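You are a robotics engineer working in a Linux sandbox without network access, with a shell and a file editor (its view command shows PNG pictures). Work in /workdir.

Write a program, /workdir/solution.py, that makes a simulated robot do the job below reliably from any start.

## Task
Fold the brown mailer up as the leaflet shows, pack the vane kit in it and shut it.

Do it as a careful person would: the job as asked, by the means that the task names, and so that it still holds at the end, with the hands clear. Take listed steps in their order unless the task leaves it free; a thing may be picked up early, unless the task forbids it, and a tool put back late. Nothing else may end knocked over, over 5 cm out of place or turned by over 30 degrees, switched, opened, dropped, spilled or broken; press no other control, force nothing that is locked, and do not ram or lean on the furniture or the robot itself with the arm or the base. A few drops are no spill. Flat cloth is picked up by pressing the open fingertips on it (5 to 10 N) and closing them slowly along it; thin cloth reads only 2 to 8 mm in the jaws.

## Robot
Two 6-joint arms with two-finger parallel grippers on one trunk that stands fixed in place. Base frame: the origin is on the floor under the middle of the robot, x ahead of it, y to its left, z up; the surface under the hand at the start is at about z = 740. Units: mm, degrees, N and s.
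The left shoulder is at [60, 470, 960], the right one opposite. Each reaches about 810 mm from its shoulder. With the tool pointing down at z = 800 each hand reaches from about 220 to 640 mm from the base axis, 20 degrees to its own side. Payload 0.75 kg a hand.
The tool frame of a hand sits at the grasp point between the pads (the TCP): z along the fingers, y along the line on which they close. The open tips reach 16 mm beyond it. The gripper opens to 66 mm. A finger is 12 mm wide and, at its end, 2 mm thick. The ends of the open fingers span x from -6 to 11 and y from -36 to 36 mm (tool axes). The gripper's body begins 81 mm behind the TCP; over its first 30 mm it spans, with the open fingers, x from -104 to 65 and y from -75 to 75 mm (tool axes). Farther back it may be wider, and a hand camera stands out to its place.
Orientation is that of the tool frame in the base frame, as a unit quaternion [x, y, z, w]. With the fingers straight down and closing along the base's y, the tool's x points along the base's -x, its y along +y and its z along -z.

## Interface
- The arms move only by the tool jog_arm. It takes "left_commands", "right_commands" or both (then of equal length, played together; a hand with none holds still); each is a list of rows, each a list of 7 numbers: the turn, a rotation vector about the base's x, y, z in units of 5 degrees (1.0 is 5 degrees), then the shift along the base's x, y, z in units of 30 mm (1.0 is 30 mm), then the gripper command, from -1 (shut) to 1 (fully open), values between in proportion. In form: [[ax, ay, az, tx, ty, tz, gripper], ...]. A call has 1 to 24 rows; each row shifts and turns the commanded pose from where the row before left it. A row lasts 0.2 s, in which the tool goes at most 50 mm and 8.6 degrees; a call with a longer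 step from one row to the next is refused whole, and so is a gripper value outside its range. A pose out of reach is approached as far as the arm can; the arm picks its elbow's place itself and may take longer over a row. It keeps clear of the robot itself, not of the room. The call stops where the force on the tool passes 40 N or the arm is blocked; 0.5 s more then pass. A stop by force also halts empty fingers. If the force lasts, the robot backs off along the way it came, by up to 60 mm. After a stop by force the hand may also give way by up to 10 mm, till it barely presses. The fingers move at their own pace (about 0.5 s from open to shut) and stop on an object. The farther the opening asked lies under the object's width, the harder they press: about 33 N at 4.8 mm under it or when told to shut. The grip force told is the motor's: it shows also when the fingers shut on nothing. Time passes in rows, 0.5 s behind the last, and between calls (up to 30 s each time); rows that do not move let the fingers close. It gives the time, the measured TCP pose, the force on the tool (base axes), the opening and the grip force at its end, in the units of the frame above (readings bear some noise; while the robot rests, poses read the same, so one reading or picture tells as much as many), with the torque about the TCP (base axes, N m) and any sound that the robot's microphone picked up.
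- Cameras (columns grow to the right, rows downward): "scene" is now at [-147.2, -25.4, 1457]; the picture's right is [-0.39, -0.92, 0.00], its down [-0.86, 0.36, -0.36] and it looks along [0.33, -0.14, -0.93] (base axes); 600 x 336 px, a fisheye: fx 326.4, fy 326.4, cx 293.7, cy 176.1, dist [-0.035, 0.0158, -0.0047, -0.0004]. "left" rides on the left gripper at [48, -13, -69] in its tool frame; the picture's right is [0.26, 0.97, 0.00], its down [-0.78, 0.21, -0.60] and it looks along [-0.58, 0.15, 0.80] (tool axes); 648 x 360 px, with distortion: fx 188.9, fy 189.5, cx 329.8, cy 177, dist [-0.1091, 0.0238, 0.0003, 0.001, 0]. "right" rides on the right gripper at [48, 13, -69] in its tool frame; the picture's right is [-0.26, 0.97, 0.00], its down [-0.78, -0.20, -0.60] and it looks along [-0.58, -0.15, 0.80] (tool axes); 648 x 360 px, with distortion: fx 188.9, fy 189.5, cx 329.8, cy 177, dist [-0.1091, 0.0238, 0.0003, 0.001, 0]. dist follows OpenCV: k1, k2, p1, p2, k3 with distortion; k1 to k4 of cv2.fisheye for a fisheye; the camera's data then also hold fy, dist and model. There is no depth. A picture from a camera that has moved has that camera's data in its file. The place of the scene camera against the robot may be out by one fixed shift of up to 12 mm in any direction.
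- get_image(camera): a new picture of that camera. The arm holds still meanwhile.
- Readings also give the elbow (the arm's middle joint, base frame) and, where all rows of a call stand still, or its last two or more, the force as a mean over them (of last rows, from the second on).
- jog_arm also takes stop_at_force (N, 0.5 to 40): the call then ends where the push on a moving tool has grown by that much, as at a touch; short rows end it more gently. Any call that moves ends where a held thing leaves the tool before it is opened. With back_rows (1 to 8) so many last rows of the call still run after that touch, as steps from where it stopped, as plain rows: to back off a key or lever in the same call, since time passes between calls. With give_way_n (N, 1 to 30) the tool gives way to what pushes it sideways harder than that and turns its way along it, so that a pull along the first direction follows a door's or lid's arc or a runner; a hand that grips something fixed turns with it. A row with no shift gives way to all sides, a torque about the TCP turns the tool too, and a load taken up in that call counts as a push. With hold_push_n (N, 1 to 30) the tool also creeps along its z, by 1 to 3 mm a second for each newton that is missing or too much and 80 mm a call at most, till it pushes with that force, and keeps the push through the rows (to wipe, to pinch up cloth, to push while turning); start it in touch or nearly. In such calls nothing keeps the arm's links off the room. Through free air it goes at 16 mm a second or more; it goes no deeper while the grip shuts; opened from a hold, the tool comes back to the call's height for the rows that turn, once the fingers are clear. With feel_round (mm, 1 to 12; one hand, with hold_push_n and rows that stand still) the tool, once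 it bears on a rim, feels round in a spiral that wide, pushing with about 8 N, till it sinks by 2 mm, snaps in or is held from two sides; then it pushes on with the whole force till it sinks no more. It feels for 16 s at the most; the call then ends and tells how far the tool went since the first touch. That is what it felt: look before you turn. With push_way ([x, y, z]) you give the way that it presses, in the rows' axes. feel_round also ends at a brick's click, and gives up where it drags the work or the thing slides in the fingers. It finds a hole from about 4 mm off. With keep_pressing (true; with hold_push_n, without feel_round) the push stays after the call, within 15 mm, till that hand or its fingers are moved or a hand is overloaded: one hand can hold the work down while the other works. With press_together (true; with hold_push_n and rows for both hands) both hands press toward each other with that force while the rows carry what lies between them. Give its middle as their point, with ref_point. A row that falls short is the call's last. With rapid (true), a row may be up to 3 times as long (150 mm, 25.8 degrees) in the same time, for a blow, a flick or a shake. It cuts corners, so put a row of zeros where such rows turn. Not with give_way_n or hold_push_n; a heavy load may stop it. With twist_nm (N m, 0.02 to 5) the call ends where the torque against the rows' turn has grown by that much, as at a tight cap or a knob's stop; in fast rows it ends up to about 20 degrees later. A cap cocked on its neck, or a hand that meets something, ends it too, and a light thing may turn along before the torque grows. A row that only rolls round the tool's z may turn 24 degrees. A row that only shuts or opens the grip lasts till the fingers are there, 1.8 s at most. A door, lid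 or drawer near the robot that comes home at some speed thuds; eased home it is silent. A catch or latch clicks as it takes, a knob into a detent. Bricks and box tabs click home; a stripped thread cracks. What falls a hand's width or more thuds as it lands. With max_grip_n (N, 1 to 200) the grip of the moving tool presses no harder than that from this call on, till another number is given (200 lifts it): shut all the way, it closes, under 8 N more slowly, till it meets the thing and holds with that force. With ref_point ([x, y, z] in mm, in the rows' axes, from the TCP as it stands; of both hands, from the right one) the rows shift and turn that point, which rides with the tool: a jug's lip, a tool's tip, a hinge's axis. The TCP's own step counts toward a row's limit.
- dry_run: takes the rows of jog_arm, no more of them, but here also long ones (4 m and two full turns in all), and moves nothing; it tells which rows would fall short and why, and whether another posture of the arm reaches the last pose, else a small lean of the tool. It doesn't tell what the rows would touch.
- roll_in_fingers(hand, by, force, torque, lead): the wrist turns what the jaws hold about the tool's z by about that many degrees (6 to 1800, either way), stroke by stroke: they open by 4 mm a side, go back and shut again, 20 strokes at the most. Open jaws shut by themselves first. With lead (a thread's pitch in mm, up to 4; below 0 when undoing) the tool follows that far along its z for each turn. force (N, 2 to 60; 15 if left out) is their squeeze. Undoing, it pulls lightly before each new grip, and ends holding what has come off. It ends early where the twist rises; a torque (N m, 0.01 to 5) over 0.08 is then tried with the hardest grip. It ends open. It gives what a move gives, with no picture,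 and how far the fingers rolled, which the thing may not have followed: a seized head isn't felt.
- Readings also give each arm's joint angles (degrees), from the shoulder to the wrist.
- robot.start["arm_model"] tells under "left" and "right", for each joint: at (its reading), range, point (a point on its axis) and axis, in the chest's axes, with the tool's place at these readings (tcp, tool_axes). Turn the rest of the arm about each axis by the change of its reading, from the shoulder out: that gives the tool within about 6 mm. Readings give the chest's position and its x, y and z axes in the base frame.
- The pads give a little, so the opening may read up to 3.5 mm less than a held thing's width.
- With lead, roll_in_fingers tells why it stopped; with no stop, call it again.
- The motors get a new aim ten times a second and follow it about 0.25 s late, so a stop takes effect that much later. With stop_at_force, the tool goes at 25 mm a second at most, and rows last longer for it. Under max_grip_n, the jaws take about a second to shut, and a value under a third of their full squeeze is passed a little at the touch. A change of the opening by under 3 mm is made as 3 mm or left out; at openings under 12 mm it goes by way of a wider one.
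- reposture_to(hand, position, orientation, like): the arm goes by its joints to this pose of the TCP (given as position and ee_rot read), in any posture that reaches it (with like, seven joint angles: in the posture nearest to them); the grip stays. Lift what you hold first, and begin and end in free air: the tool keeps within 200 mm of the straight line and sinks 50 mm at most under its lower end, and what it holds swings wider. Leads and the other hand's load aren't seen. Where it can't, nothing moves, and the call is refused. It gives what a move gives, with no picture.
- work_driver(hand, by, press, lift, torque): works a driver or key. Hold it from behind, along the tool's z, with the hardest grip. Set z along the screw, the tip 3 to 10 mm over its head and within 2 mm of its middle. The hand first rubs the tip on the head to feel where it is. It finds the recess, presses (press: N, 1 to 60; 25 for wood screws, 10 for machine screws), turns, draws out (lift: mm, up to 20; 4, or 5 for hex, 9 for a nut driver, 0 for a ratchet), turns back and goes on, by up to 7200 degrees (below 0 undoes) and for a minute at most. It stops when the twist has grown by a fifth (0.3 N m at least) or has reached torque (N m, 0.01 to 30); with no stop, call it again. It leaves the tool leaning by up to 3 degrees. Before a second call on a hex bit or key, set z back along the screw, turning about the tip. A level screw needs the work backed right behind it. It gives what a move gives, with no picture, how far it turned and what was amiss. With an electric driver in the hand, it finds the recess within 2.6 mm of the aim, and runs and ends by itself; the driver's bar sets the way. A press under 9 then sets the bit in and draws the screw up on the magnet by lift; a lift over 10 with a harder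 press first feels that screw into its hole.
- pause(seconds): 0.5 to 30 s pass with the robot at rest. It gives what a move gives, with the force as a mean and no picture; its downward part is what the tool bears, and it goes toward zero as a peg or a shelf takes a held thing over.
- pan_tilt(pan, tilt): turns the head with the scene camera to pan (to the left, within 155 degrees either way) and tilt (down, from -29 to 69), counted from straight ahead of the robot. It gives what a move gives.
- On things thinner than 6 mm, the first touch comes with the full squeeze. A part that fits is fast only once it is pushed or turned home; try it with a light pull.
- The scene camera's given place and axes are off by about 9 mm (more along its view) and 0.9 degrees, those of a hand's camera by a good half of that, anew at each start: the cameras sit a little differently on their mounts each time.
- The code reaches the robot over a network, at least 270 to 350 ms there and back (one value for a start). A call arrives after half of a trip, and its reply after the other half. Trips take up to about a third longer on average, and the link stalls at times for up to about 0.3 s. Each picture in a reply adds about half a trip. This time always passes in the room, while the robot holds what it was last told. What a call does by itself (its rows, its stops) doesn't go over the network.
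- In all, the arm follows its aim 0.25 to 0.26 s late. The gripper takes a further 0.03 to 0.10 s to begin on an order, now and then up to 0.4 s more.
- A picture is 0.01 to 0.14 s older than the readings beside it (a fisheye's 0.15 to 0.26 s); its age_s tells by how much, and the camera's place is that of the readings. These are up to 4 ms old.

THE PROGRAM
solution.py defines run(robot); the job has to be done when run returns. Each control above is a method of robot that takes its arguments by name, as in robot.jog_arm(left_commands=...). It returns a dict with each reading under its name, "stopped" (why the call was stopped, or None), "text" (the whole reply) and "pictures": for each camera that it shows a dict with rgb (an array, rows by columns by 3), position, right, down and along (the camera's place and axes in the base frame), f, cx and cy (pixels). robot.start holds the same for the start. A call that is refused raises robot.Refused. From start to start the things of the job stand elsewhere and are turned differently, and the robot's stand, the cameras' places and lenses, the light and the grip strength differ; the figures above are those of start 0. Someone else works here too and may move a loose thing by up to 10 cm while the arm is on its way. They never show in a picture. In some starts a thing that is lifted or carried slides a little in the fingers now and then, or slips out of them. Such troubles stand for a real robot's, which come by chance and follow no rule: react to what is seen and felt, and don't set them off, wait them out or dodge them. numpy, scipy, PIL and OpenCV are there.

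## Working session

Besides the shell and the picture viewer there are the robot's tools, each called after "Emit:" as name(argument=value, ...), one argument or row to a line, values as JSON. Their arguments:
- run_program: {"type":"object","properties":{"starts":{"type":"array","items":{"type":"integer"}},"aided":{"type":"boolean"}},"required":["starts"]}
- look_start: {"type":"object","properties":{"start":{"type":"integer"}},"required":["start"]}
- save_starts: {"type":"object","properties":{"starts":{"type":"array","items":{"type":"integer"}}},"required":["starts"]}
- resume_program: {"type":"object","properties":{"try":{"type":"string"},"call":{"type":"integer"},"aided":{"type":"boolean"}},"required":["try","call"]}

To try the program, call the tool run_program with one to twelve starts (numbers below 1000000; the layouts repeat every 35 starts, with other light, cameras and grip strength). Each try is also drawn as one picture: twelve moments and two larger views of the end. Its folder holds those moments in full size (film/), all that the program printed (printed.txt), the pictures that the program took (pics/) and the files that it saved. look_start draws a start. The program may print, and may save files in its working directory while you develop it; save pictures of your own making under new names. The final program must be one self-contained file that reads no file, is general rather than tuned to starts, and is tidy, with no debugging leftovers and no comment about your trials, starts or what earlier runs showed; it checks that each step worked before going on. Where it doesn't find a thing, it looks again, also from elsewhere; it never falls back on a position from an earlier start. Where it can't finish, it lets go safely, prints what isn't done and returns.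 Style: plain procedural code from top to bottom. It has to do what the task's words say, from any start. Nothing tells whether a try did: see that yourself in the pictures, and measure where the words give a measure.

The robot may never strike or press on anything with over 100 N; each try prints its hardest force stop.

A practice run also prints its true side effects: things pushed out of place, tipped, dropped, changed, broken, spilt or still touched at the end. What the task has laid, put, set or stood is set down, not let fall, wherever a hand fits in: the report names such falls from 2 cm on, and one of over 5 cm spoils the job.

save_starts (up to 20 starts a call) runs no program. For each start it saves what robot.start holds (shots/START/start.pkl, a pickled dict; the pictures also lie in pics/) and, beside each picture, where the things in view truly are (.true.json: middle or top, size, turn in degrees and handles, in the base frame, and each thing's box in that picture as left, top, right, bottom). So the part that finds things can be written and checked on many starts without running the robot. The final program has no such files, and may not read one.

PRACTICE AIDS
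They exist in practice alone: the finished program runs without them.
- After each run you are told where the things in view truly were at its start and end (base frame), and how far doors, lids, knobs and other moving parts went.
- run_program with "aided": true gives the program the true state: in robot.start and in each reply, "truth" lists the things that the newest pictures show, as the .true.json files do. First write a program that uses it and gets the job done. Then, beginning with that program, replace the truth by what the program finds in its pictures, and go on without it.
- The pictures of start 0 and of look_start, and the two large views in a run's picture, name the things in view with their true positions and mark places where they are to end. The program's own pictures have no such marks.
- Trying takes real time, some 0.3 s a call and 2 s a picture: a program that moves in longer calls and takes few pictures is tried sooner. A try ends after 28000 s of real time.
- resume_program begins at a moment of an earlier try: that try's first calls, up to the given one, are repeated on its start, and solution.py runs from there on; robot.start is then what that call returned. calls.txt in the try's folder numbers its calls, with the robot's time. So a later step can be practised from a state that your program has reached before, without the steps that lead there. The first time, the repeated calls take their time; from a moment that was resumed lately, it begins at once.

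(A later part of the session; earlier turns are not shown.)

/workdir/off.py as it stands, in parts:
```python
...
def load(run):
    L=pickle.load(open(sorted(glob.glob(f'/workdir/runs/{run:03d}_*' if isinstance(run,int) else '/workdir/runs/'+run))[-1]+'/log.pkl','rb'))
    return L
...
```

```bash
cd /workdir && for i in 9 12 13 14 15 16 17 18 19 20 21 22 23; do echo "#### e$i"; cat e$i.py; done
```

```text
#### e9
import re
def scan(robot,hand,x0,y,z,R,tag):
    p0,R0=S['aim'][hand]
    def row(a,b): return [*(rotvec(b[1]@a[1].T)/5).tolist(),*((b[0]-a[0])/30).tolist(),1.0]
    P=[(p0,R0),(np.array([x0,y,900.]),R)]+[(np.array([x,y,z+740.])-R@TIP,R) for x in x0-8*np.arange(22)]
    r=robot.dry_run(**{hand+'_commands':[row(a,b) for a,b in zip(P,P[1:])]})
    t=r['text']; m=re.search(r'rows? (\d+)',t)
    return t,(x0-8*(int(m.group(1))-2) if m else None)
def main(robot):
    resume(robot,15,59); out=[]
    for (h,t,r,l) in [(90,0,0,0),(90,20,0,0),(90,35,0,0),(90,50,0,0),(90,35,0,-6),(90,35,90,0),(90,35,-90,0),(90,35,180,0),(0,0,0,0),(60,30,0,0),(60,30,90,0),(60,30,-90,0),(120,35,0,0)]:
        for z in (3,45):
            t_,x=scan(robot,'right',340,-28,z,axes(h,t,r,l),'')
            if not out: print(t_[:700])
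            why=re.search(r'\(row \d+: ([^;]*)',t_)
            out.append(((h,t,r,l),z,x,why and why.group(1)[:25]))
    for o in out: print(o)
#### e12
FAKE={'back':10}
def main(robot):
    resume(robot,"028_start9",80)
    take(robot,'scene'); cheat(robot); W=S['watch']=['back','lid','tuck','right wing']
    f=about((52,52.5,0),(0,-1),0,heading=175,tilt=53)
    a=max(angle('back')-7,3.5); r=172
    travel(robot,then=[f(a,r),f(90,r)],right=f(a+10,r,aside=(90,0,0)))
    move(robot,'right',[f(a,r,aside=(45,0,0)),f(a,r,aside=(12,0,0))],step=15); say(robot,'under',W,'right')
    def arc(t0,t1): move(robot,'right',[f(t,r-6*t/90) for t in np.linspace(t0,t1,int(abs(t1-t0)/12)+2)[1:]],step=18)
    def look(m): take(robot,'scene'); say(robot,m,W,'right')
    arc(a,60); look('60'); arc(60,15); look('rel')
    arc(15,60); robot.pause(seconds=8); look('60 long'); arc(60,15); look('rel'); robot.pause(seconds=8); look('rel long')
    arc(15,90); look('90'); arc(90,35); look('rel')
#### e13
ROLL=90
def main(robot):
    resume(robot,"031_start9",86); W=S['watch']=['back','front']
    tip_up_base(robot); take(robot,'scene'); cheat(robot)
    if angle('back')<25: return
    fold_front(robot,118)
    go_home(robot); take(robot,'scene'); cheat(robot); survey(robot); say(robot,f"{S['x'][PLACE]} {angle('front'):.1f} {angle('back'):.1f} {angle('lid'):.1f}",['front','back','lid'])
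    S['watch']=['back','right back ear']
    bend_wall(robot,'back',120); go_home(robot,'right')
    take(robot,'scene'); cheat(robot); survey(robot); say(robot,f"{S['x'][PLACE]} {angle('front'):.1f} {angle('back'):.1f} {angle('lid'):.1f}",['front','back','lid'])
#### e14
WIDTH=2.5
EARS=[f'{h} {w} ear' for h in HANDS for w in ('front','back')]
def look(robot,names):
    go_home(robot); take(robot,'scene'); cheat(robot); survey(robot); say(robot,f"{S['x'][PLACE]} "+' '.join(f'{angle(n):.0f}' for n in names),names)
def main(robot):
    resume(robot,"050_start9",130); W=S['watch']=['front','back']
    for attempt in range(3):
        if pry_front(robot,0.3*attempt) or not robot.n: break
    else: return
    go_home(robot,'right')
    carry(robot,'left',SECOND_PLACE); print(track(take(robot,'scene'))); say(robot,f"carried {S['x'][PLACE]}",W,hand='left')
    tip_base(robot)
    carry(robot,'left',WORK_PLACE); print(track(take(robot,'scene'))); say(robot,f"carried {S['x'][PLACE]} {angle('back')}",W,hand='left')
    overbend(robot,'left','front',146,60,8)
    look(robot,['front','back','lid'])
    if angle('back')<25: return
    S['watch']=['back','right back ear','right wing','lid']
    grasp_wall(robot,'right','back',76); overbend(robot,'right','back',147,76,8)
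    look(robot,['front','back','lid'])
    hold(robot,'left')
    fold_ear(robot,'right','back',0); fold_ear(robot,'right','front',0)
    let_go(robot,'left'); look(robot,['front','back']+EARS)
    hold(robot,'right')
    fold_ear(robot,'left','back',1); fold_ear(robot,'left','front',1)
    let_go(robot,'right'); look(robot,['front','back']+EARS)
#### e15
def trial(robot,grip,P,deeper,top=15):
    travel(robot, then=[pry_pose(0), pry_pose(30)], right=shifted(pry_pose(0, grip=1.0), 50 * UP))
    may_have_moved(3, 1)
    track(take(robot, 'right'))
    move(robot, 'right', [shifted(pry_pose(-6), 15 * UP)])
    settle(robot, 'right')
    lowest = []
    for tip, rise in ((-6, 4.3), (2, 0)):
        touch = shifted(pry_pose(tip), rise * UP)
        move(robot, 'right', [shifted(touch, 3 * UP), touch, touch._replace(push=-5 * UP)], step=5)
        now = tip_pose('right')
        lowest.append(now.place[2] - abs(now.axes[2, 1]) * OPENING / 2)
    level = -2.1 - deeper - np.degrees((lowest[1] - lowest[0] - CARD) / OPENING)
    move(robot, 'right', [pry_pose(level, 5), pry_pose(level, P)], step=3)
    out=f"g{grip} P{P} d{deeper} lv{level:.1f} F{S['reply']['right_ft_force'][2]}"
    def w(): return f" |{S['reply']['right_gripper_width']} {S['reply']['right_gripper_force']} {robot.truth.get('front',{}).get('now')}"
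    move(robot, 'right', [pry_pose(level, P, grip_for(53))], rest=6, max_grip_n=grip); out+=w()
    move(robot, 'right', [pry_pose(tip, P, opening=60) for tip in np.linspace(level + .5, 5, 4)], step=6); out+=w()
    move(robot, 'right', [pry_pose(tip, P-2, opening=60) for tip in np.linspace(8, top, 3)], step=6); out+=w()
    print(out)
    move(robot, 'right', [pry_pose(3, 5, opening=60)], step=10)
    move(robot, 'right', [pry_pose(3, 0, 1.0, 64)], rest=2, max_grip_n=200); lift_off(robot,'right',30,10)
def main(robot):
    resume(robot,"044_start9",88)
    square_up(robot,FIRST_PLACE)
    for a in ((8,15,0),(13,22,0),(13,22,.5),(13,22,-.5),(18,28,0),(13,16,0),(8,15,0.5),(13,22,0),(8,22,0),(18,22,0)):
        try: trial(robot,*a)
        except Trouble as e: print(a,e); move(robot, 'right', [goal_pose('right')._replace(grip=1.0)], rest=2, max_grip_n=200); lift_off(robot,'right',30,10)
#### e16
def main(robot):
    resume(robot,"047_start9",105)
    rng=np.random.default_rng(3)
    for flip in (1,-1):
        for n in range(12):
            ways={}
            for hand in HANDS:
                s=SIDE[hand]
                while True:
                    pose=Pose(np.array([rng.uniform(290,460),s*rng.uniform(110,190),TABLE+rng.uniform(80,150)]),
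                              rx(rng.uniform(-1,1)*0)@ry(rng.uniform(-35,35))@axes(-s*rng.uniform(60,110),rng.uniform(10,50),rng.uniform(-40,40)),1.0)
                    q=joints_for(hand,pose)
                    if flip<0: q=np.r_[q[:3],wrap(q[3:]*[1,-1,1]+[180,0,180])]
                    if abs(q[3])<150 and abs(q[5])<150 and 15<abs(q[4])<100 and q[1]<60 and q[2]>25 and pose.place[0]-130*pose.axes[0,2]>280: break
                if q[4]*S['goal'][hand][4]<0:
                    go_home(robot,hand); reposture(robot,hand,np.r_[joints_for(hand,home(hand))[:3],q[3:]])
                ways[hand]=swing(hand,pose,q)
            go(robot,**ways,step=40)
            for hand in HANDS: take(robot,hand)
    say(robot,'end')
#### e17
WIDTH=2.5; FAKE={'front':86,'back':82}
def look(robot,names):
    go_home(robot); take(robot,'scene'); cheat(robot); survey(robot); say(robot,f"{S['x'][PLACE]} "+' '.join(f'{angle(n):.0f}' for n in names),names)
EARS=[f'{h} {w} ear' for h in HANDS for w in ('front','back')]
def main(robot):
    resume(robot,"051_start9",223)
    hold(robot,'left'); carry(robot,'left',WORK_PLACE); move(robot,'left',[holding('left',0,push=6)])
    fold_ear(robot,'right','back',1); fold_ear(robot,'right','front',3)
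    let_go(robot,'left'); look(robot,['front','back']+EARS)
    hold(robot,'right')
    fold_ear(robot,'left','back',6); fold_ear(robot,'left','front',2)
    let_go(robot,'right'); look(robot,['front','back']+EARS)
#### e18
def main(robot):
    start_state(robot); S['x'][PLACE]=WORK_PLACE
    go_home(robot); survey(robot); calibrate(robot); go_home(robot)
    clear_table(robot); square_up(robot,FIRST_PLACE); calibrate(robot); go_home(robot); survey(robot)
    say(robot,f"ready {S['x'][PLACE]}")
    rng=np.random.default_rng(int(abs(robot.start['left_position'][0])*10))
    combos=[(G,d,dr) for G in (5,7.5,10) for d in (-0.6,0,0.6) for dr in (0,4)]; rng.shuffle(combos)
    out=[]
    for G,deeper,drag in combos:
        if np.abs(S['x'][PLACE]-FIRST_PLACE).max()>18:
            go_home(robot); square_up(robot,FIRST_PLACE)
        travel(robot, then=[pry_pose(0), pry_pose(30)], right=shifted(pry_pose(0, grip=1.0), 50 * UP))
        may_have_moved(4, 2); track(take(robot,'right')); f0=robot.truth['front']['now']
        move(robot,'right',[shifted(pry_pose(-7), 15 * UP)]); settle(robot,'right')
        lowest = []
        for tip, rise in ((-7, 5.3), (3, 0)):
            touch = shifted(pry_pose(tip), rise * UP)
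            move(robot, 'right', [shifted(touch, 3 * UP), touch, touch._replace(push=-5 * UP)], step=5)
            now = tip_pose('right'); lowest.append(now.place[2] - abs(now.axes[2, 1]) * OPENING / 2)
        level = -2.1 - deeper - np.degrees((lowest[1] - lowest[0] - CARD) / OPENING)
        move(robot, 'right', [pry_pose(level, 5), pry_pose(level, 15)], step=3)
        def rel():
            m=robot.truth['brown mailer']; p=tip_pose('right'); R=rz(m['yaw']); w=S['reply']['right_gripper_width']
            t=R.T@(p.place-[*m['centre'][:2],TABLE]); a=R.T@p.axes[:,1]; a*=np.sign(a[1])
            return f"{w:.1f}/{robot.truth['front']['now']:.1f}/{np.degrees(-a[2]):.1f}"
        s=f"G{G} d{deeper} dr{drag} f0={f0} lv{level:.1f} {rel()} T{mailer_pose()[1][:,0]@S['reply']['right_torque']:.2f} F{S['reply']['right_ft_force'][2]:.0f}"
        move(robot, 'right', [pry_pose(level, 15, grip_for(53))], rest=1, max_grip_n=G); s+=' | '+rel()+f" g{S['reply']['right_gripper_force']}"
        for tips in ([level+0.3],[level+1.5,level+3],[level+5,level+7]):
            move(robot, 'right', [pry_pose(t, 15, opening=61, drag=drag) for t in tips], step=6); s+=' | '+rel()
        print(s)
        move(robot,'right',[pry_pose(level+4,3,1.0,64),shifted(pry_pose(0),10*UP)],rest=1,max_grip_n=200)
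        if robot.truth['front']['now']>0.6:
            p=shifted(pry_pose(0),mailer_pose()[1]@[0,10,0])
            move(robot,'right',[shifted(p,10*UP),p,p._replace(push=-10*UP)],step=8); S['reply']=robot.pause(seconds=6); move(robot,'right',[shifted(p,15*UP)])
#### e19
WIDTH=2.5
FAKE={'front':88,'back':85,'front ear':93,'back ear':93}
SIDES=[f'{h} {w}' for h in HANDS for w in ('outer','top','inner')]
def look(robot,names):
    go_home(robot); take(robot,'scene'); cheat(robot); survey(robot); say(robot,f"{S['x'][PLACE]} ",names)
def main(robot):
    resume(robot,"055_start9",280)
    look(robot,['front','back','left back ear','right back ear'])
    hold(robot,'right')
    roll_side(robot,'left')
    let_go(robot,'right'); look(robot,['front','back']+SIDES)
    if angle('left inner')<70: return
    hold(robot,'left')
    roll_side(robot,'right')
    let_go(robot,'left'); look(robot,['front','back']+SIDES)
#### e20
WIDTH=2.5
FAKE={'front':90,'back':86,'front ear':90,'back ear':90,'outer':90,'top':80,'inner':100}
SIDES=[f'{h} {w}' for h in HANDS for w in ('outer','top','inner')]
def look(robot,names):
    go_home(robot); take(robot,'scene'); cheat(robot); survey(robot); say(robot,f"{S['x'][PLACE]} ",names)
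def main(robot):
    resume(robot,"059_start9",354)
    look(robot,['front','back']+SIDES)
    if angle('left outer')<80: return
    for h in HANDS: seat_tabs(robot,h); go_home(robot,h)
    look(robot,['front','back']+SIDES)
    steady(robot,'left')
    pack_kit(robot)
    lift_off(robot,'left'); look(robot,['front','back','lid']+SIDES)
#### e21
WIDTH=2.5
FAKE={'front':90,'back':89,'front ear':90,'back ear':90,'outer':90,'top':86,'inner':94}
W=['front','back','lid','tuck','left wing','right wing']
def look(robot,names):
    go_home(robot); take(robot,'scene'); cheat(robot); survey(robot); say(robot,f"{S['x'][PLACE]} ",names)
def main(robot):
    resume(robot,"060_start9",403)
    look(robot,W)
    fold_wing(robot,'right'); go_home(robot)
    fold_wing(robot,'left'); look(robot,W)
    steady(robot,'left',22)
    shut_lid(robot)
    lift_off(robot,'left'); look(robot,W)
    robot.pause(seconds=20); look(robot,W)
#### e22
WIDTH=2.5
FAKE={'front':90,'back':89,'front ear':90,'back ear':90,'outer':90,'top':86,'inner':94,'wing':92}
W=['front','back','lid','tuck','left wing','right wing']
def look(robot,names):
    go_home(robot); take(robot,'scene'); cheat(robot); survey(robot); say(robot,f"{S['x'][PLACE]} ",names)
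def main(robot):
    resume(robot,"061_start9",441)
    look(robot,W)
    steady(robot,'left',18); bend_tuck(robot); cheat(robot)
    shut_lid(robot)
    lift_off(robot,'left'); look(robot,W)
    robot.pause(seconds=20); look(robot,W)
#### e23
WIDTH=2.5
FAKE={'front':90,'back':89,'front ear':90,'back ear':90,'outer':90,'top':86,'inner':94,'wing':92}
W=['front','back','lid','tuck','left wing','right wing']
def look(robot,names):
    go_home(robot); take(robot,'scene'); cheat(robot); survey(robot); say(robot,f"{S['x'][PLACE]} ",names)
def main(robot):
    resume(robot,"064_start9",467)
    take(robot,'scene'); cheat(robot)
    shut_lid(robot)
    lift_off(robot,'left'); look(robot,W)
    robot.pause(seconds=20); look(robot,W)
```

View /workdir/start0/pics/000_scene.png

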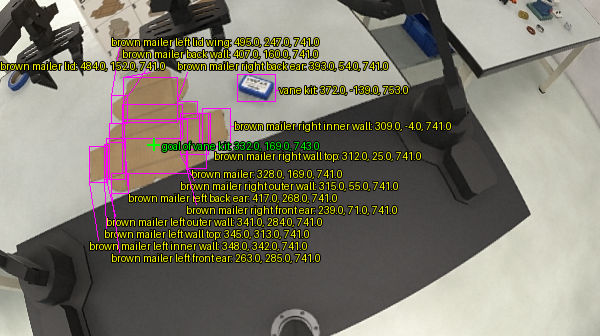

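```bash
cd /workdir && cat topall.py; cat clear.py; ls runs | tail -20; ls runs/068_start9; cat runs/068_start9/printed.txt | tail -30; cat shots/0/pics/*scene*.true.json | head -c 3000
```

```text
from clear import *
import glob
acc=[]
xs,ys=np.arange(800,100,-4.),np.arange(650,-650,-4.)
for s in range(35):
    st=pickle.load(open(f'/workdir/shots/{s}/start.pkl','rb')); pic=dict(st['pictures']['scene'],name='scene')
    uv=from_above(pic,TABLE,xs,ys).astype(np.float32)
    im=cv2.remap(pic['rgb'],uv[...,0],uv[...,1],cv2.INTER_LINEAR)
    for pl,c in (((360,-40,-30),(255,0,0)),):
        for k,(_,_,_,ol) in PANELS.items():
            P=np.array([rz(pl[2])[:2,:2]@p+pl[:2] for p in np.array(ol,float)])
            cv2.polylines(im,[np.c_[(650-P[:,1])/4,(800-P[:,0])/4].astype(np.int32)],True,c,1)
    cv2.putText(im,str(s),(2,14),0,0.5,(0,0,255),1)
    acc.append(im)
im=np.vstack([np.hstack(acc[i*5:i*5+5]) for i in range(7)])
cv2.imwrite('v/topall.png',im[...,::-1])
for f in ('a_kin','b_see','c_move'): exec(open(f'/workdir/src/{f}.py').read())
from scipy.spatial import cKDTree
import pickle
np.set_printoptions(precision=0,suppress=True,linewidth=170)
def boot():
    class R: start=pickle.load(open('/workdir/shots/9/start.pkl','rb'))
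    globals()['reposture']=lambda r,h,q: rest_where_it_is(h)
    start_state(R); S['x'][PLACE]=[320,0,-90]
def loft(a,b,step=4.):
    # a,b: (x0,x1,y0,y1,z)
    a,b=np.array(a,float),np.array(b,float); P=[]
    n=int(abs(a[4]-b[4])/step)+2
    for i,t in enumerate(np.linspace(0,1,n)):
        x0,x1,y0,y1,z=a+(b-a)*t
        X,Y=np.meshgrid(np.linspace(x0,x1,int(abs(x1-x0)/step)+2),np.linspace(y0,y1,int(abs(y1-y0)/step)+2))
        m=np.ones(X.shape,bool)
        if 0<i<n-1: m[1:-1,1:-1]=False
        P.append(np.c_[X[m],Y[m],np.full(m.sum(),z)])
    return np.concatenate(P)
def box(x0,x1,y0,y1,z0,z1,step=6): return loft((x0,x1,y0,y1,z0),(x0,x1,y0,y1,z1),step)
BODY={'rail':box(-35,35,-75,75,-81,-115),'motor':box(-30,30,-35,35,-115,-215),'cam':box(35,66,-28,28,-66,-105),'d405':box(-104,-35,-23,23,-95,-150)}
_c={}
def parts(w):
    w=round(w)
    if w not in _c:
        h=w/2; f=np.r_[loft((-1.8,8.4,h,h+2,16),(-23,21,h+4,h+28,-48),3),loft((-23,21,h+4,h+28,-48),(-30,30,h,h+30,-81))]
        f=np.r_[f,f*[1,-1,1]]
        _c[w]=dict(tip=f[f[:,2]>-5],finger=f[f[:,2]<=-5],**BODY)
    return _c[w]
def cloud(pose,grip):
    w=33*(1+grip); return {k:(v-TIP)@pose.axes.T+pose.place for k,v in parts(w).items()}
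def mailer_cloud(ang,step=3.):
    a=np.zeros(16)
    for k,v in ang.items():
        for i,c in enumerate(CREASES):
            if c==k or c.endswith(' '+k) and k not in('front','back'): a[i]=v
    fr=panel_frames(a,S['lying']); o,M=mailer_pose(); out={}
    for n,(_,_,_,ol) in PANELS.items():
        if n not in _c:
            ol=np.array(ol,np.float32); lo,hi=ol.min(0),ol.max(0)
            G=np.stack(np.meshgrid(np.linspace(lo[0],hi[0],int((hi[0]-lo[0])/step)+2),np.linspace(lo[1],hi[1],int((hi[1]-lo[1])/step)+2)),-1).reshape(-1,2)
            _c[n]=np.array([[*g,1.35] for g in G if cv2.pointPolygonTest(ol,(float(g[0]),float(g[1])),True)>-0.5])
        R,t=fr[n]; out[n]=(_c[n]@R.T+t)@M.T+o
    return out
def gaps(A,B,lim=10):
    r=[]
    for n,b in B.items():
        T=cKDTree(b)
        for k,a in A.items():
            d=T.query(a,distance_upper_bound=lim)[0].min()
            if d<lim: r.append((round(d),k,n))
    return sorted(r)
def chest(v): return (v[:,0]-np.clip(195-(v[:,2]-850)*0.3,165,195)).min()
def okq(hand,pose):
    q=joints_for(hand,pose); p,_=forward(hand,q)
    return not(np.linalg.norm(p+pose.axes@TIP-pose.place)>1 or q[1]>64 or q[2]<20 or abs(q[3])>160 or abs(q[5])>160 or q[4]<12 or q[4]>120)
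def search(hand,cands,grip,angs,others=(),top=6,skip=()):
    T=cKDTree(np.concatenate([v for a in angs for n,v in mailer_cloud(a).items() if n not in skip and v[:,2].max()>748]+[v for o in others for v in cloud(*o).values()]))
    r=[]
    for c in cands:
        pose=at(*c)
        if not okq(hand,pose): continue
        C=cloud(pose,grip); v=np.concatenate([x[::3] for k,x in C.items() if k!='tip'])
        r.append((round(min(T.query(np.r_[v,C['tip'][::3]],distance_upper_bound=30)[0].min(),chest(v)-5,v[:,2].min()-735,30)),c))
    r.sort(key=lambda t:-t[0])
    for d,c in r[:top]: print(d,c,joints_for(hand,at(*c)))
def check(tag,hand,pose,grip,angs=(),other=None,lim=8):
    q=joints_for(hand,pose); C=cloud(pose,grip); s=''
    p,_=forward(hand,q)
    if np.linalg.norm(p+pose.axes@TIP-pose.place)>1 or q[1]>68 or q[2]<8 or abs(q[3])>165 or abs(q[5])>165 or q[4]<12 or q[4]>120: s+=' JOINTS!'
    for k,v in C.items():
        if k!='tip' and v[:,2].min()<745: s+=f' {k}-table {v[:,2].min()-740:.0f}'
        if chest(v)<8: s+=f' {k}-chest{chest(v):.0f}'
    for a in ([angs] if isinstance(angs,dict) else angs):
        s+=' '+' '.join(f'{k}/{n}:{d}' for d,k,n in gaps({k:v for k,v in C.items() if k!='tip'},mailer_cloud(a),lim)[:4])
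    if other: s+=' | '+' '.join(f'{k}/{n}:{d}' for d,k,n in gaps(C,cloud(*other),20)[:3])
    print(tag,q,s)
def draw(items,ang,out=None):
    o,M=mailer_pose(); views=[]
    for ax in ((0,1,2,1),(0,2,1,-1),(1,2,0,1)):
        im=np.full((400,500,3),255,np.uint8); P=[];Cc=[]
        for v in mailer_cloud(ang).values(): P.append(v);Cc+=[(190,140,80)]*len(v)
        for i,(pose,grip) in enumerate(items):
            for k,v in cloud(pose,grip).items(): P.append(v);Cc+=[[(40,40,40),(40,40,160)][i%2] if k not in('cam','d405') else (0,150,0)]*len(v)
        P=(np.concatenate(P)-o)@M
        for j in np.argsort(P[:,ax[2]]*ax[3]):
            u,v=int(250+P[j,ax[0]]),int((250 if ax[1]==1 else 350)-P[j,ax[1]])
            if 0<=u<499 and 0<=v<399: im[v:v+2,u:u+2]=Cc[j]
        views.append(im)
    return np.hstack(views)
boot()
051_start9
052_start9
053_start9
054_start12
054_start20
054_start3
055_start9
056_start9
057_start9
058_start9
059_start9
060_start9
061_start9
062_start9
063_start9
064_start9
065_start9
066_start9
067_start9
068_start9
calls.txt
film
film.png
log.pkl
pics
printed.txt
solution.py
0.9177215189873418 [390.6  -2.5 -87. ] 90.4571589655138 -17.40082720308959
[472] low front=90 lid=52 tuck=74 M392,-2,-85,0 tip[-11.6 -35.7  98. ] lag[ 3.4  2.9 -4.3] F[2.2, 1.1, 2.6]
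[473] [-82.6  -0.7  61.3] 50.0 front=90 lid=52 tuck=74 M392,-2,-85,0 tip[-14.4 -28.8  98.7] lag[ 0.6 -0.4 -1.2] F[-3.7, -5.4, 3.1]
[474] [-82.6  -0.7  61.3] 42.7 front=90 lid=59 tuck=94 M392,-2,-85,0 tip[-13.3 -28.3  85.3] lag[ 1.7 -2.4 -7.5] F[3.0, 6.1, 0.4]
[475] [-82.6  -0.7  61.3] 37.8 front=90 lid=62 tuck=105 M392,-2,-85,0 tip[-13.1 -28.2  79.7] lag[ 1.9 -4.3 -6.3] F[0.2, 4.0, 0.0]
[476] [-82.6  -0.7  61.3] 37.8 front=90 lid=70 tuck=103 M392,-2,-85,0 tip[-12.4 -31.4  69.7] lag[ 2.6 -2.7 -4.6] F[-0.3, 0.8, 5.3]
[477] [-82.5  -0.7  61.3] 38.1 front=90 lid=81 tuck=98 M392,-2,-85,0 tip[-11.9 -35.7  59.2] lag[ 3.1 -3.5 -8.6] F[-1.7, -2.3, 2.0]
[478] [-82.5  -0.7  61.4] 60.5 front=90 lid=82 tuck=97 M392,-2,-85,0 tip[ -9.4 -44.9  58.1] lag[ 5.6  0.7 -8.4] F[-1.2, -3.9, 3.0]
[479] [-82.5  -0.7  61.4] 60.5 front=89 lid=88 tuck=92 M392,-2,-85,0 tip[ -9.4 -50.3  55.3] lag[ 5.6 -0.2 -7.9] F[-1.2, -4.3, 3.3]
[482] pressed front=89 lid=91 tuck=88 M392,-2,-85,0 tip[-11.9 -50.   50.7] lag[ 3.1  0.6 -4.9] F[0.9, 2.1, 14.7]
[485] free front=89 lid=91 tuck=88 M392,-2,-85,0 tip[ -4.4 -52.9  90.8] lag[-1.1 -0.3 -2.9] F[3.4, 5.7, -0.9]
[491] [392.8  -1.7 -85.4]  front=89 back=91 lid=91 tuck=88 lw=92 rw=92 M392,-2,-85,0
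[496] [392.6  -1.2 -85.4]  front=89 back=91 lid=91 tuck=88 lw=92 rw=92 M392,-2,-85,0
{"time_s": 0.0, "things": [{"name": "brown mailer", "centre": [328.0, 169.0, 741.0], "size": [176.0, 105.0, 3.0], "yaw": -96.0, "tilt": 0, "foot_top_z": [740.0, 743.0], "box": [122, 119, 187, 173]}, {"name": "vane kit", "centre": [372.0, -139.0, 753.0], "size": [86.0, 48.0, 26.0], "yaw": -137.0, "tilt": 0, "foot_top_z": [740.0, 766.0], "box": [237, 74, 275, 101]}, {"name": "brown mailer inside", "top": [332.0, 169.0, 743.0], "size": [132.0, 78.0], "yaw": -96.0}, {"name": "brown mailer right inner wall", "centre": [309.0, -4.0, 741.0], "handles": [[307.0, -22.0, 741.0]], "moves": "turns", "axis": [-0.99, 0.11, 0.0], "pivot": [312.0, 22.0, 741.0], "now": 0.0, "shut_open": [90.0, 0.0], "box": [202, 108, 230, 146]}, {"name": "brown mailer right wall top", "centre": [312.0, 25.0, 741.0], "moves": "turns", "axis": [-0.99, 0.11, 0.0], "pivot": [312.0, 29.0, 741.0], "now": 0.0, "shut_open": [90.0, 0.0], "box": [199, 113, 210, 147]}, {"name": "brown mailer right outer wall", "centre": [315.0, 55.0, 741.0], "moves": "turns", "axis": [-0.99, 0.11, 0.0], "pivot": [318.0, 82.0, 741.0], "now": -0.0, "shut_open": [90.0, 0.0], "box": [180, 113, 208, 154]}, {"name": "brown mailer left back ear", "centre": [417.0, 268.0, 741.0], "handles": [[416.0, 286.0, 741.0]], "moves": "turns", "axis": [0.99, -0.11, 0.0], "pivot": [417.0, 245.0, 741.0], "now": 0.0, "shut_open": [90.0, 0.0], "box": [109, 123, 124, 142]}, {"name": "brown mailer right front ear", "centre": [239.0, 71.0, 741.0], "handles": [[241.0, 53.0, 741.0]], "moves": "turns", "axis": [-0.99, 0.11, 0.0], "pivot": [240.0, 94.0, 741.0], "now": -0.0, "shut_open": [90.0, 0.0], "box": [186, 149, 206, 168]}, {"name": "brown mailer left outer wall", "centre":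 [341.0, 284.0, 741.0], "moves": "turns", "axis": [0.99, -0.11, 0.0], "pivot": [338.0, 257.0, 741.0], "now": -0.0, "shut_open": [90.0, 0.0], "box": [106, 138, 125, 179]}, {"name": "brown mailer left wall top", "centre": [345.0, 313.0, 741.0], "moves": "turns", "axis": [0.99, -0.11, 0.0], "pivot": [344.0, 310.0, 741.0], "now": 0.0, "shut_open": [90.0, 0.0], "box": [104, 144, 109, 179]}, {"name": "brown mailer right back ear", "centre": [393.0, 54.0, 741.0], "handles": [[387.0, 36.0, 741.0]], "moves": "turns", "axis": [-0.99, 0.11, 0.0], "pivot": [398.0, 76.0, 741.0], "now": 0.0, "shut_open": [90.0, 0.0], "box": [177, 101, 197, 118]}, {"name": "brown mailer back wall", "centre": [407.0, 160.0, 741.0], "moves": "turns", "axis": [-0.11, -0.99, 0.0], "pivot": [380.0, 163.0, 741.0], "now": -0.0, "shut_open": [90.0, 0.0], "box": [122, 104, 182, 138]}, {"name": "brown mailer left inner wall", "centre": [348.0, 342.0, 741.0], "handles": [[350.0, 360.0, 741.0]], "moves": "turns", "axis": [0.99, -0.11, 0.0], "pivot": [345.0, 316.0, 741.0], "now": 0.0, "shut_open": [90.0, 0.0], "box": [89, 146, 107, 182]}, {"name": "brown mailer left lid wing", "centre": [495.0, 247.0, 741.0], "handles": [[508.0, 263.0, 741.0]], "moves": "turns", "axis": [0.99, -0.11, 0.0], "pivot": [491.0, 
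```

```bash
cd /workdir && sed -i 's/((360,-40,-30),(255,0,0)),/((352,0,-145),(255,0,0)),((352,0,-90),(0,160,0))/' topall.py && python3 topall.py && python3 - <<'E'
import json,glob
for s in range(35):
    T={}
    for f in glob.glob(f'/workdir/shots/{s}/pics/*.true.json'):
        for t in json.load(open(f))['things']: T[t['name']]=t
    m=T.get('brown mailer'); k=T.get('vane kit')
    print(s,m and (m['centre'][:2],m['yaw']),k and (k['centre'][:2],k['yaw']),[n for n in T if 'mailer' not in n and n!='vane kit'])
E
```

```text
0 ([328.0, 169.0], -96.0) ([372.0, -139.0], -137.0) []
1 ([231.0, 85.0], -90.0) ([334.0, -221.0], -3.0) []
2 ([334.0, 81.0], -107.0) ([323.0, -170.0], -27.0) []
3 ([278.0, -43.0], 29.0) ([269.0, -213.0], -155.0) []
4 ([290.0, 194.0], -100.0) ([450.0, -21.0], 47.0) []
5 ([296.0, 237.0], -97.0) ([292.0, -147.0], -160.0) []
6 ([320.0, 171.0], -94.0) ([383.0, -142.0], -114.0) []
7 ([339.0, 241.0], -85.0) ([461.0, -55.0], -118.0) []
8 ([308.0, 133.0], -65.0) ([412.0, -183.0], 142.0) []
9 ([349.0, 27.0], -67.0) ([481.0, -197.0], -141.0) []
10 ([424.0, 195.0], -61.0) ([557.0, -49.0], -82.0) []
11 ([389.0, 185.0], -20.0) ([535.0, -137.0], -100.0) []
12 ([386.0, 85.0], -106.0) ([492.0, -220.0], -145.0) []
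13 ([274.0, 233.0], -73.0) ([347.0, -29.0], -75.0) []
14 ([335.0, 173.0], -30.0) ([448.0, -97.0], 135.0) []
15 ([292.0, 192.0], -104.0) ([414.0, -82.0], -98.0) []
16 ([435.0, 238.0], -41.0) ([441.0, 51.0], 147.0) []
17 ([389.0, 182.0], -6.0) ([281.0, -64.0], -124.0) []
18 ([258.0, 177.0], -127.0) ([347.0, -116.0], 18.0) []
19 ([346.0, 269.0], -40.0) ([415.0, -43.0], 64.0) []
20 ([398.0, 128.0], -135.0) ([356.0, -82.0], -130.0) []
21 ([342.0, 123.0], -51.0) ([236.0, -52.0], -120.0) []
22 ([343.0, 30.0], -55.0) ([328.0, -270.0], 95.0) []
23 ([338.0, 181.0], -100.0) ([308.0, -68.0], 72.0) []
24 ([365.0, 245.0], -30.0) ([270.0, 43.0], -26.0) []
25 ([255.0, 95.0], -95.0) ([405.0, -100.0], 75.0) ['leaflet']
26 ([452.0, 188.0], -62.0) ([341.0, -36.0], -4.0) []
27 ([343.0, 104.0], -82.0) ([409.0, -174.0], -66.0) []
28 ([302.0, 135.0], -94.0) ([419.0, -75.0], 5.0) []
29 ([321.0, 88.0], -60.0) ([394.0, -233.0], 32.0) []
30 ([345.0, 264.0], -134.0) ([383.0, -156.0], -129.0) []
31 ([350.0, 239.0], -99.0) ([297.0, -106.0], 121.0) []
32 ([421.0, 249.0], -123.0) ([395.0, -88.0], 116.0) []
33 ([366.0, 116.0], -88.0) ([332.0, -135.0], -105.0) []
34 ([410.0, 178.0], -31.0) ([416.0, -126.0], 78.0) []
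```

View /workdir/v/topall.png

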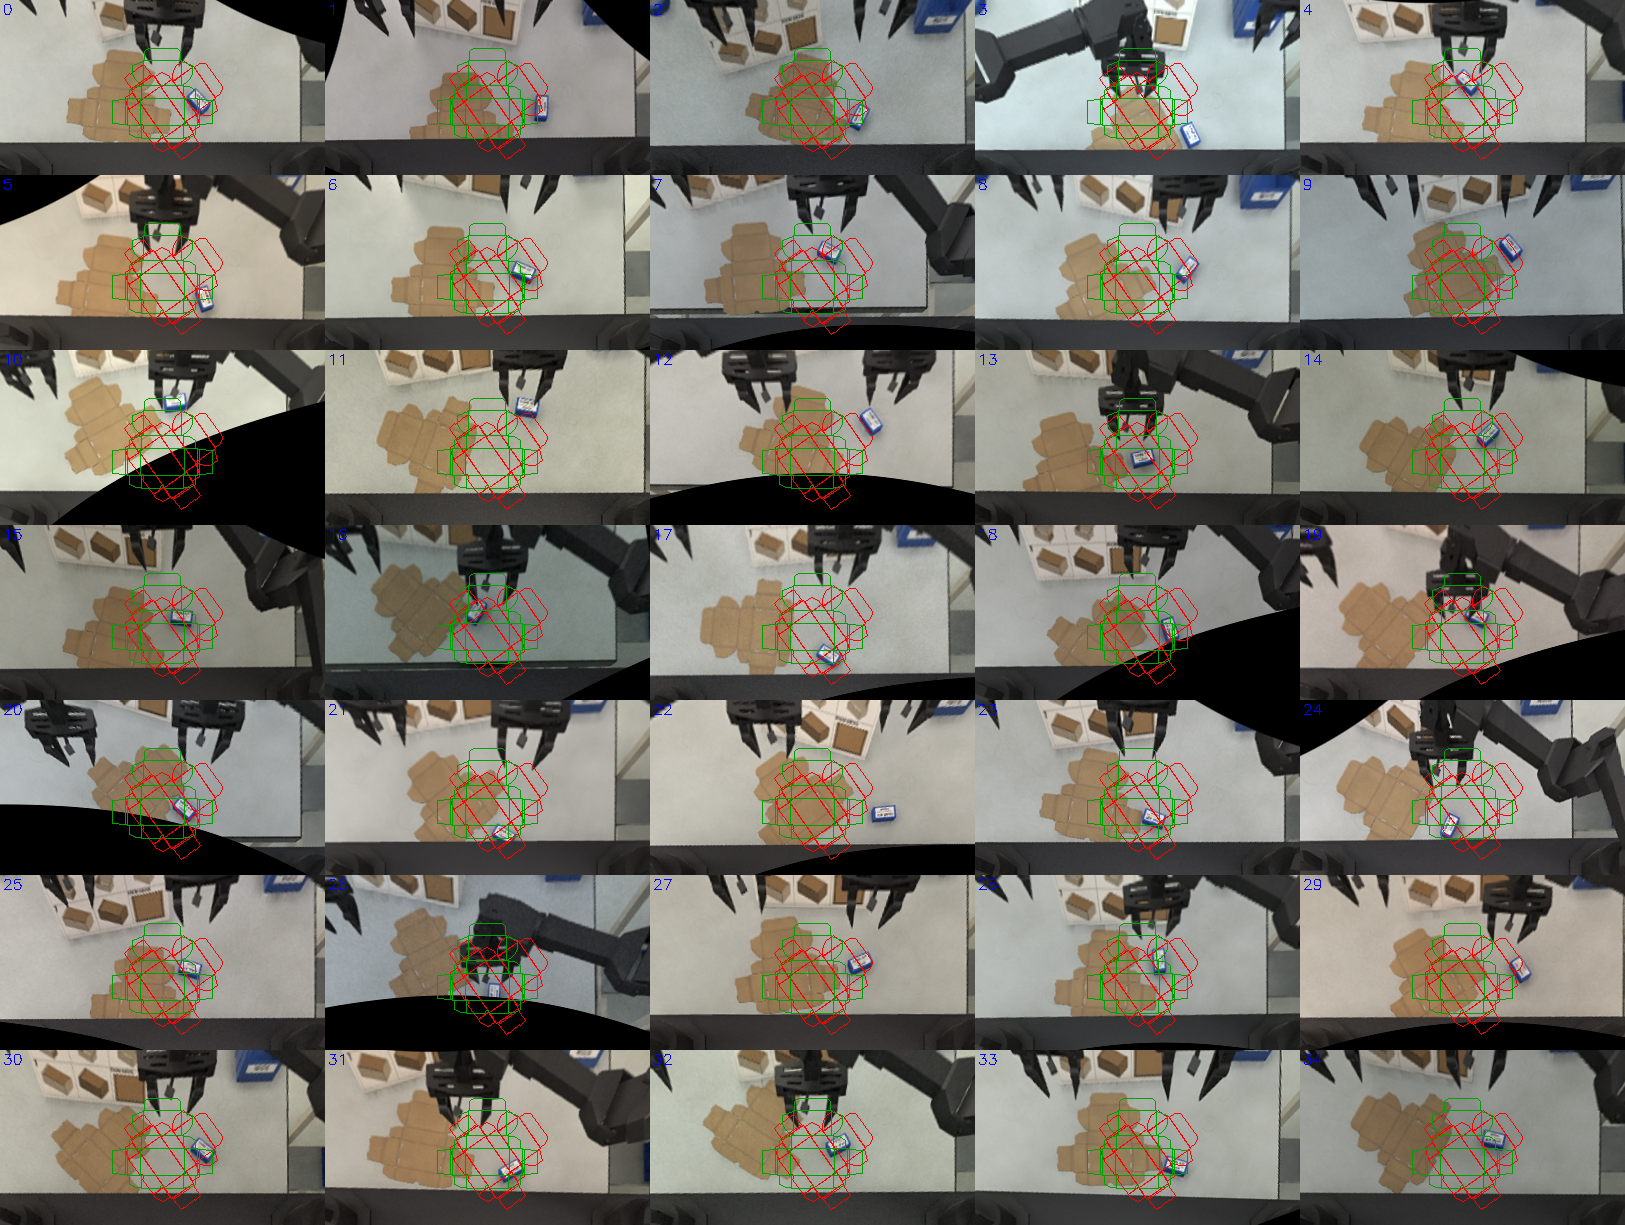

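```bash
cd /workdir && python3 - <<'E'
import json,glob
for f in glob.glob(f'/workdir/shots/25/pics/*.true.json'):
    for t in json.load(open(f))['things']:
        if t['name']=='leaflet': print(t)
E
grep -h -o "leaflet[^;]\{0,200\}" runs/*/printed.txt | sort | uniq -c | head; python3 - <<'E'
import pickle,glob
seen=set()
for f in sorted(glob.glob('/workdir/runs/*/log.pkl')):
    try: L=pickle.load(open(f,'rb'))
    except Exception as e: continue
    for e in L:
        for t in e[2].get('truth',[]):
            if 'mailer' not in t['name'] and t['name']!='vane kit':
                key=(f.split('_start')[1].split('/')[0],t['name'])
                if key not in seen: seen.add(key); print(f,t)
E
```

```text
{'name': 'leaflet', 'centre': [668.0, 204.0, 873.0], 'size': [420.0, 193.0, 265.0], 'yaw': -79.0, 'tilt': 0, 'foot_top_z': [740.0, 1005.0], 'box': [57, 77, 207, 231]}
{'name': 'leaflet', 'centre': [668.0, 204.0, 873.0], 'size': [420.0, 193.0, 265.0], 'yaw': -79.0, 'tilt': 0, 'foot_top_z': [740.0, 1005.0], 'box': [376, 179, 578, 333]}
{'name': 'leaflet', 'centre': [668.0, 204.0, 873.0], 'size': [420.0, 193.0, 265.0], 'yaw': -79.0, 'tilt': 0, 'foot_top_z': [740.0, 1005.0], 'box': [133, 155, 421, 365]}
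      1 leaflet', 'centre': [668.0, 204.0, 873.0], 'size': [420.0, 193.0, 265.0], 'yaw': -79.0, 'tilt': 0, 'foot_top_z': [740.0, 1005.0]}, {'name': 'brown mailer lid', 'centre': [411.0, 82.0, 741.0], 'moves': 'turns
/workdir/runs/015_start9/log.pkl {'name': 'leaflet', 'centre': [736.0, -52.0, 873.0], 'size': [420.0, 193.0, 265.0], 'yaw': -77.0, 'tilt': 0, 'foot_top_z': [740.0, 1005.0]}
/workdir/runs/054_start3/log.pkl {'name': 'leaflet', 'centre': [734.0, -7.0, 873.0], 'size': [420.0, 193.0, 265.0], 'yaw': -98.0, 'tilt': 0, 'foot_top_z': [740.0, 1005.0]}
/workdir/runs/054_start3/log.pkl {'name': 'parts bin', 'centre': [780.0, -460.0, 802.0], 'size': [150.0, 235.0, 125.0], 'yaw': -88.0, 'tilt': 0, 'foot_top_z': [740.0, 865.0], 'handles': [[665.0, -464.0, 805.0]]}
```

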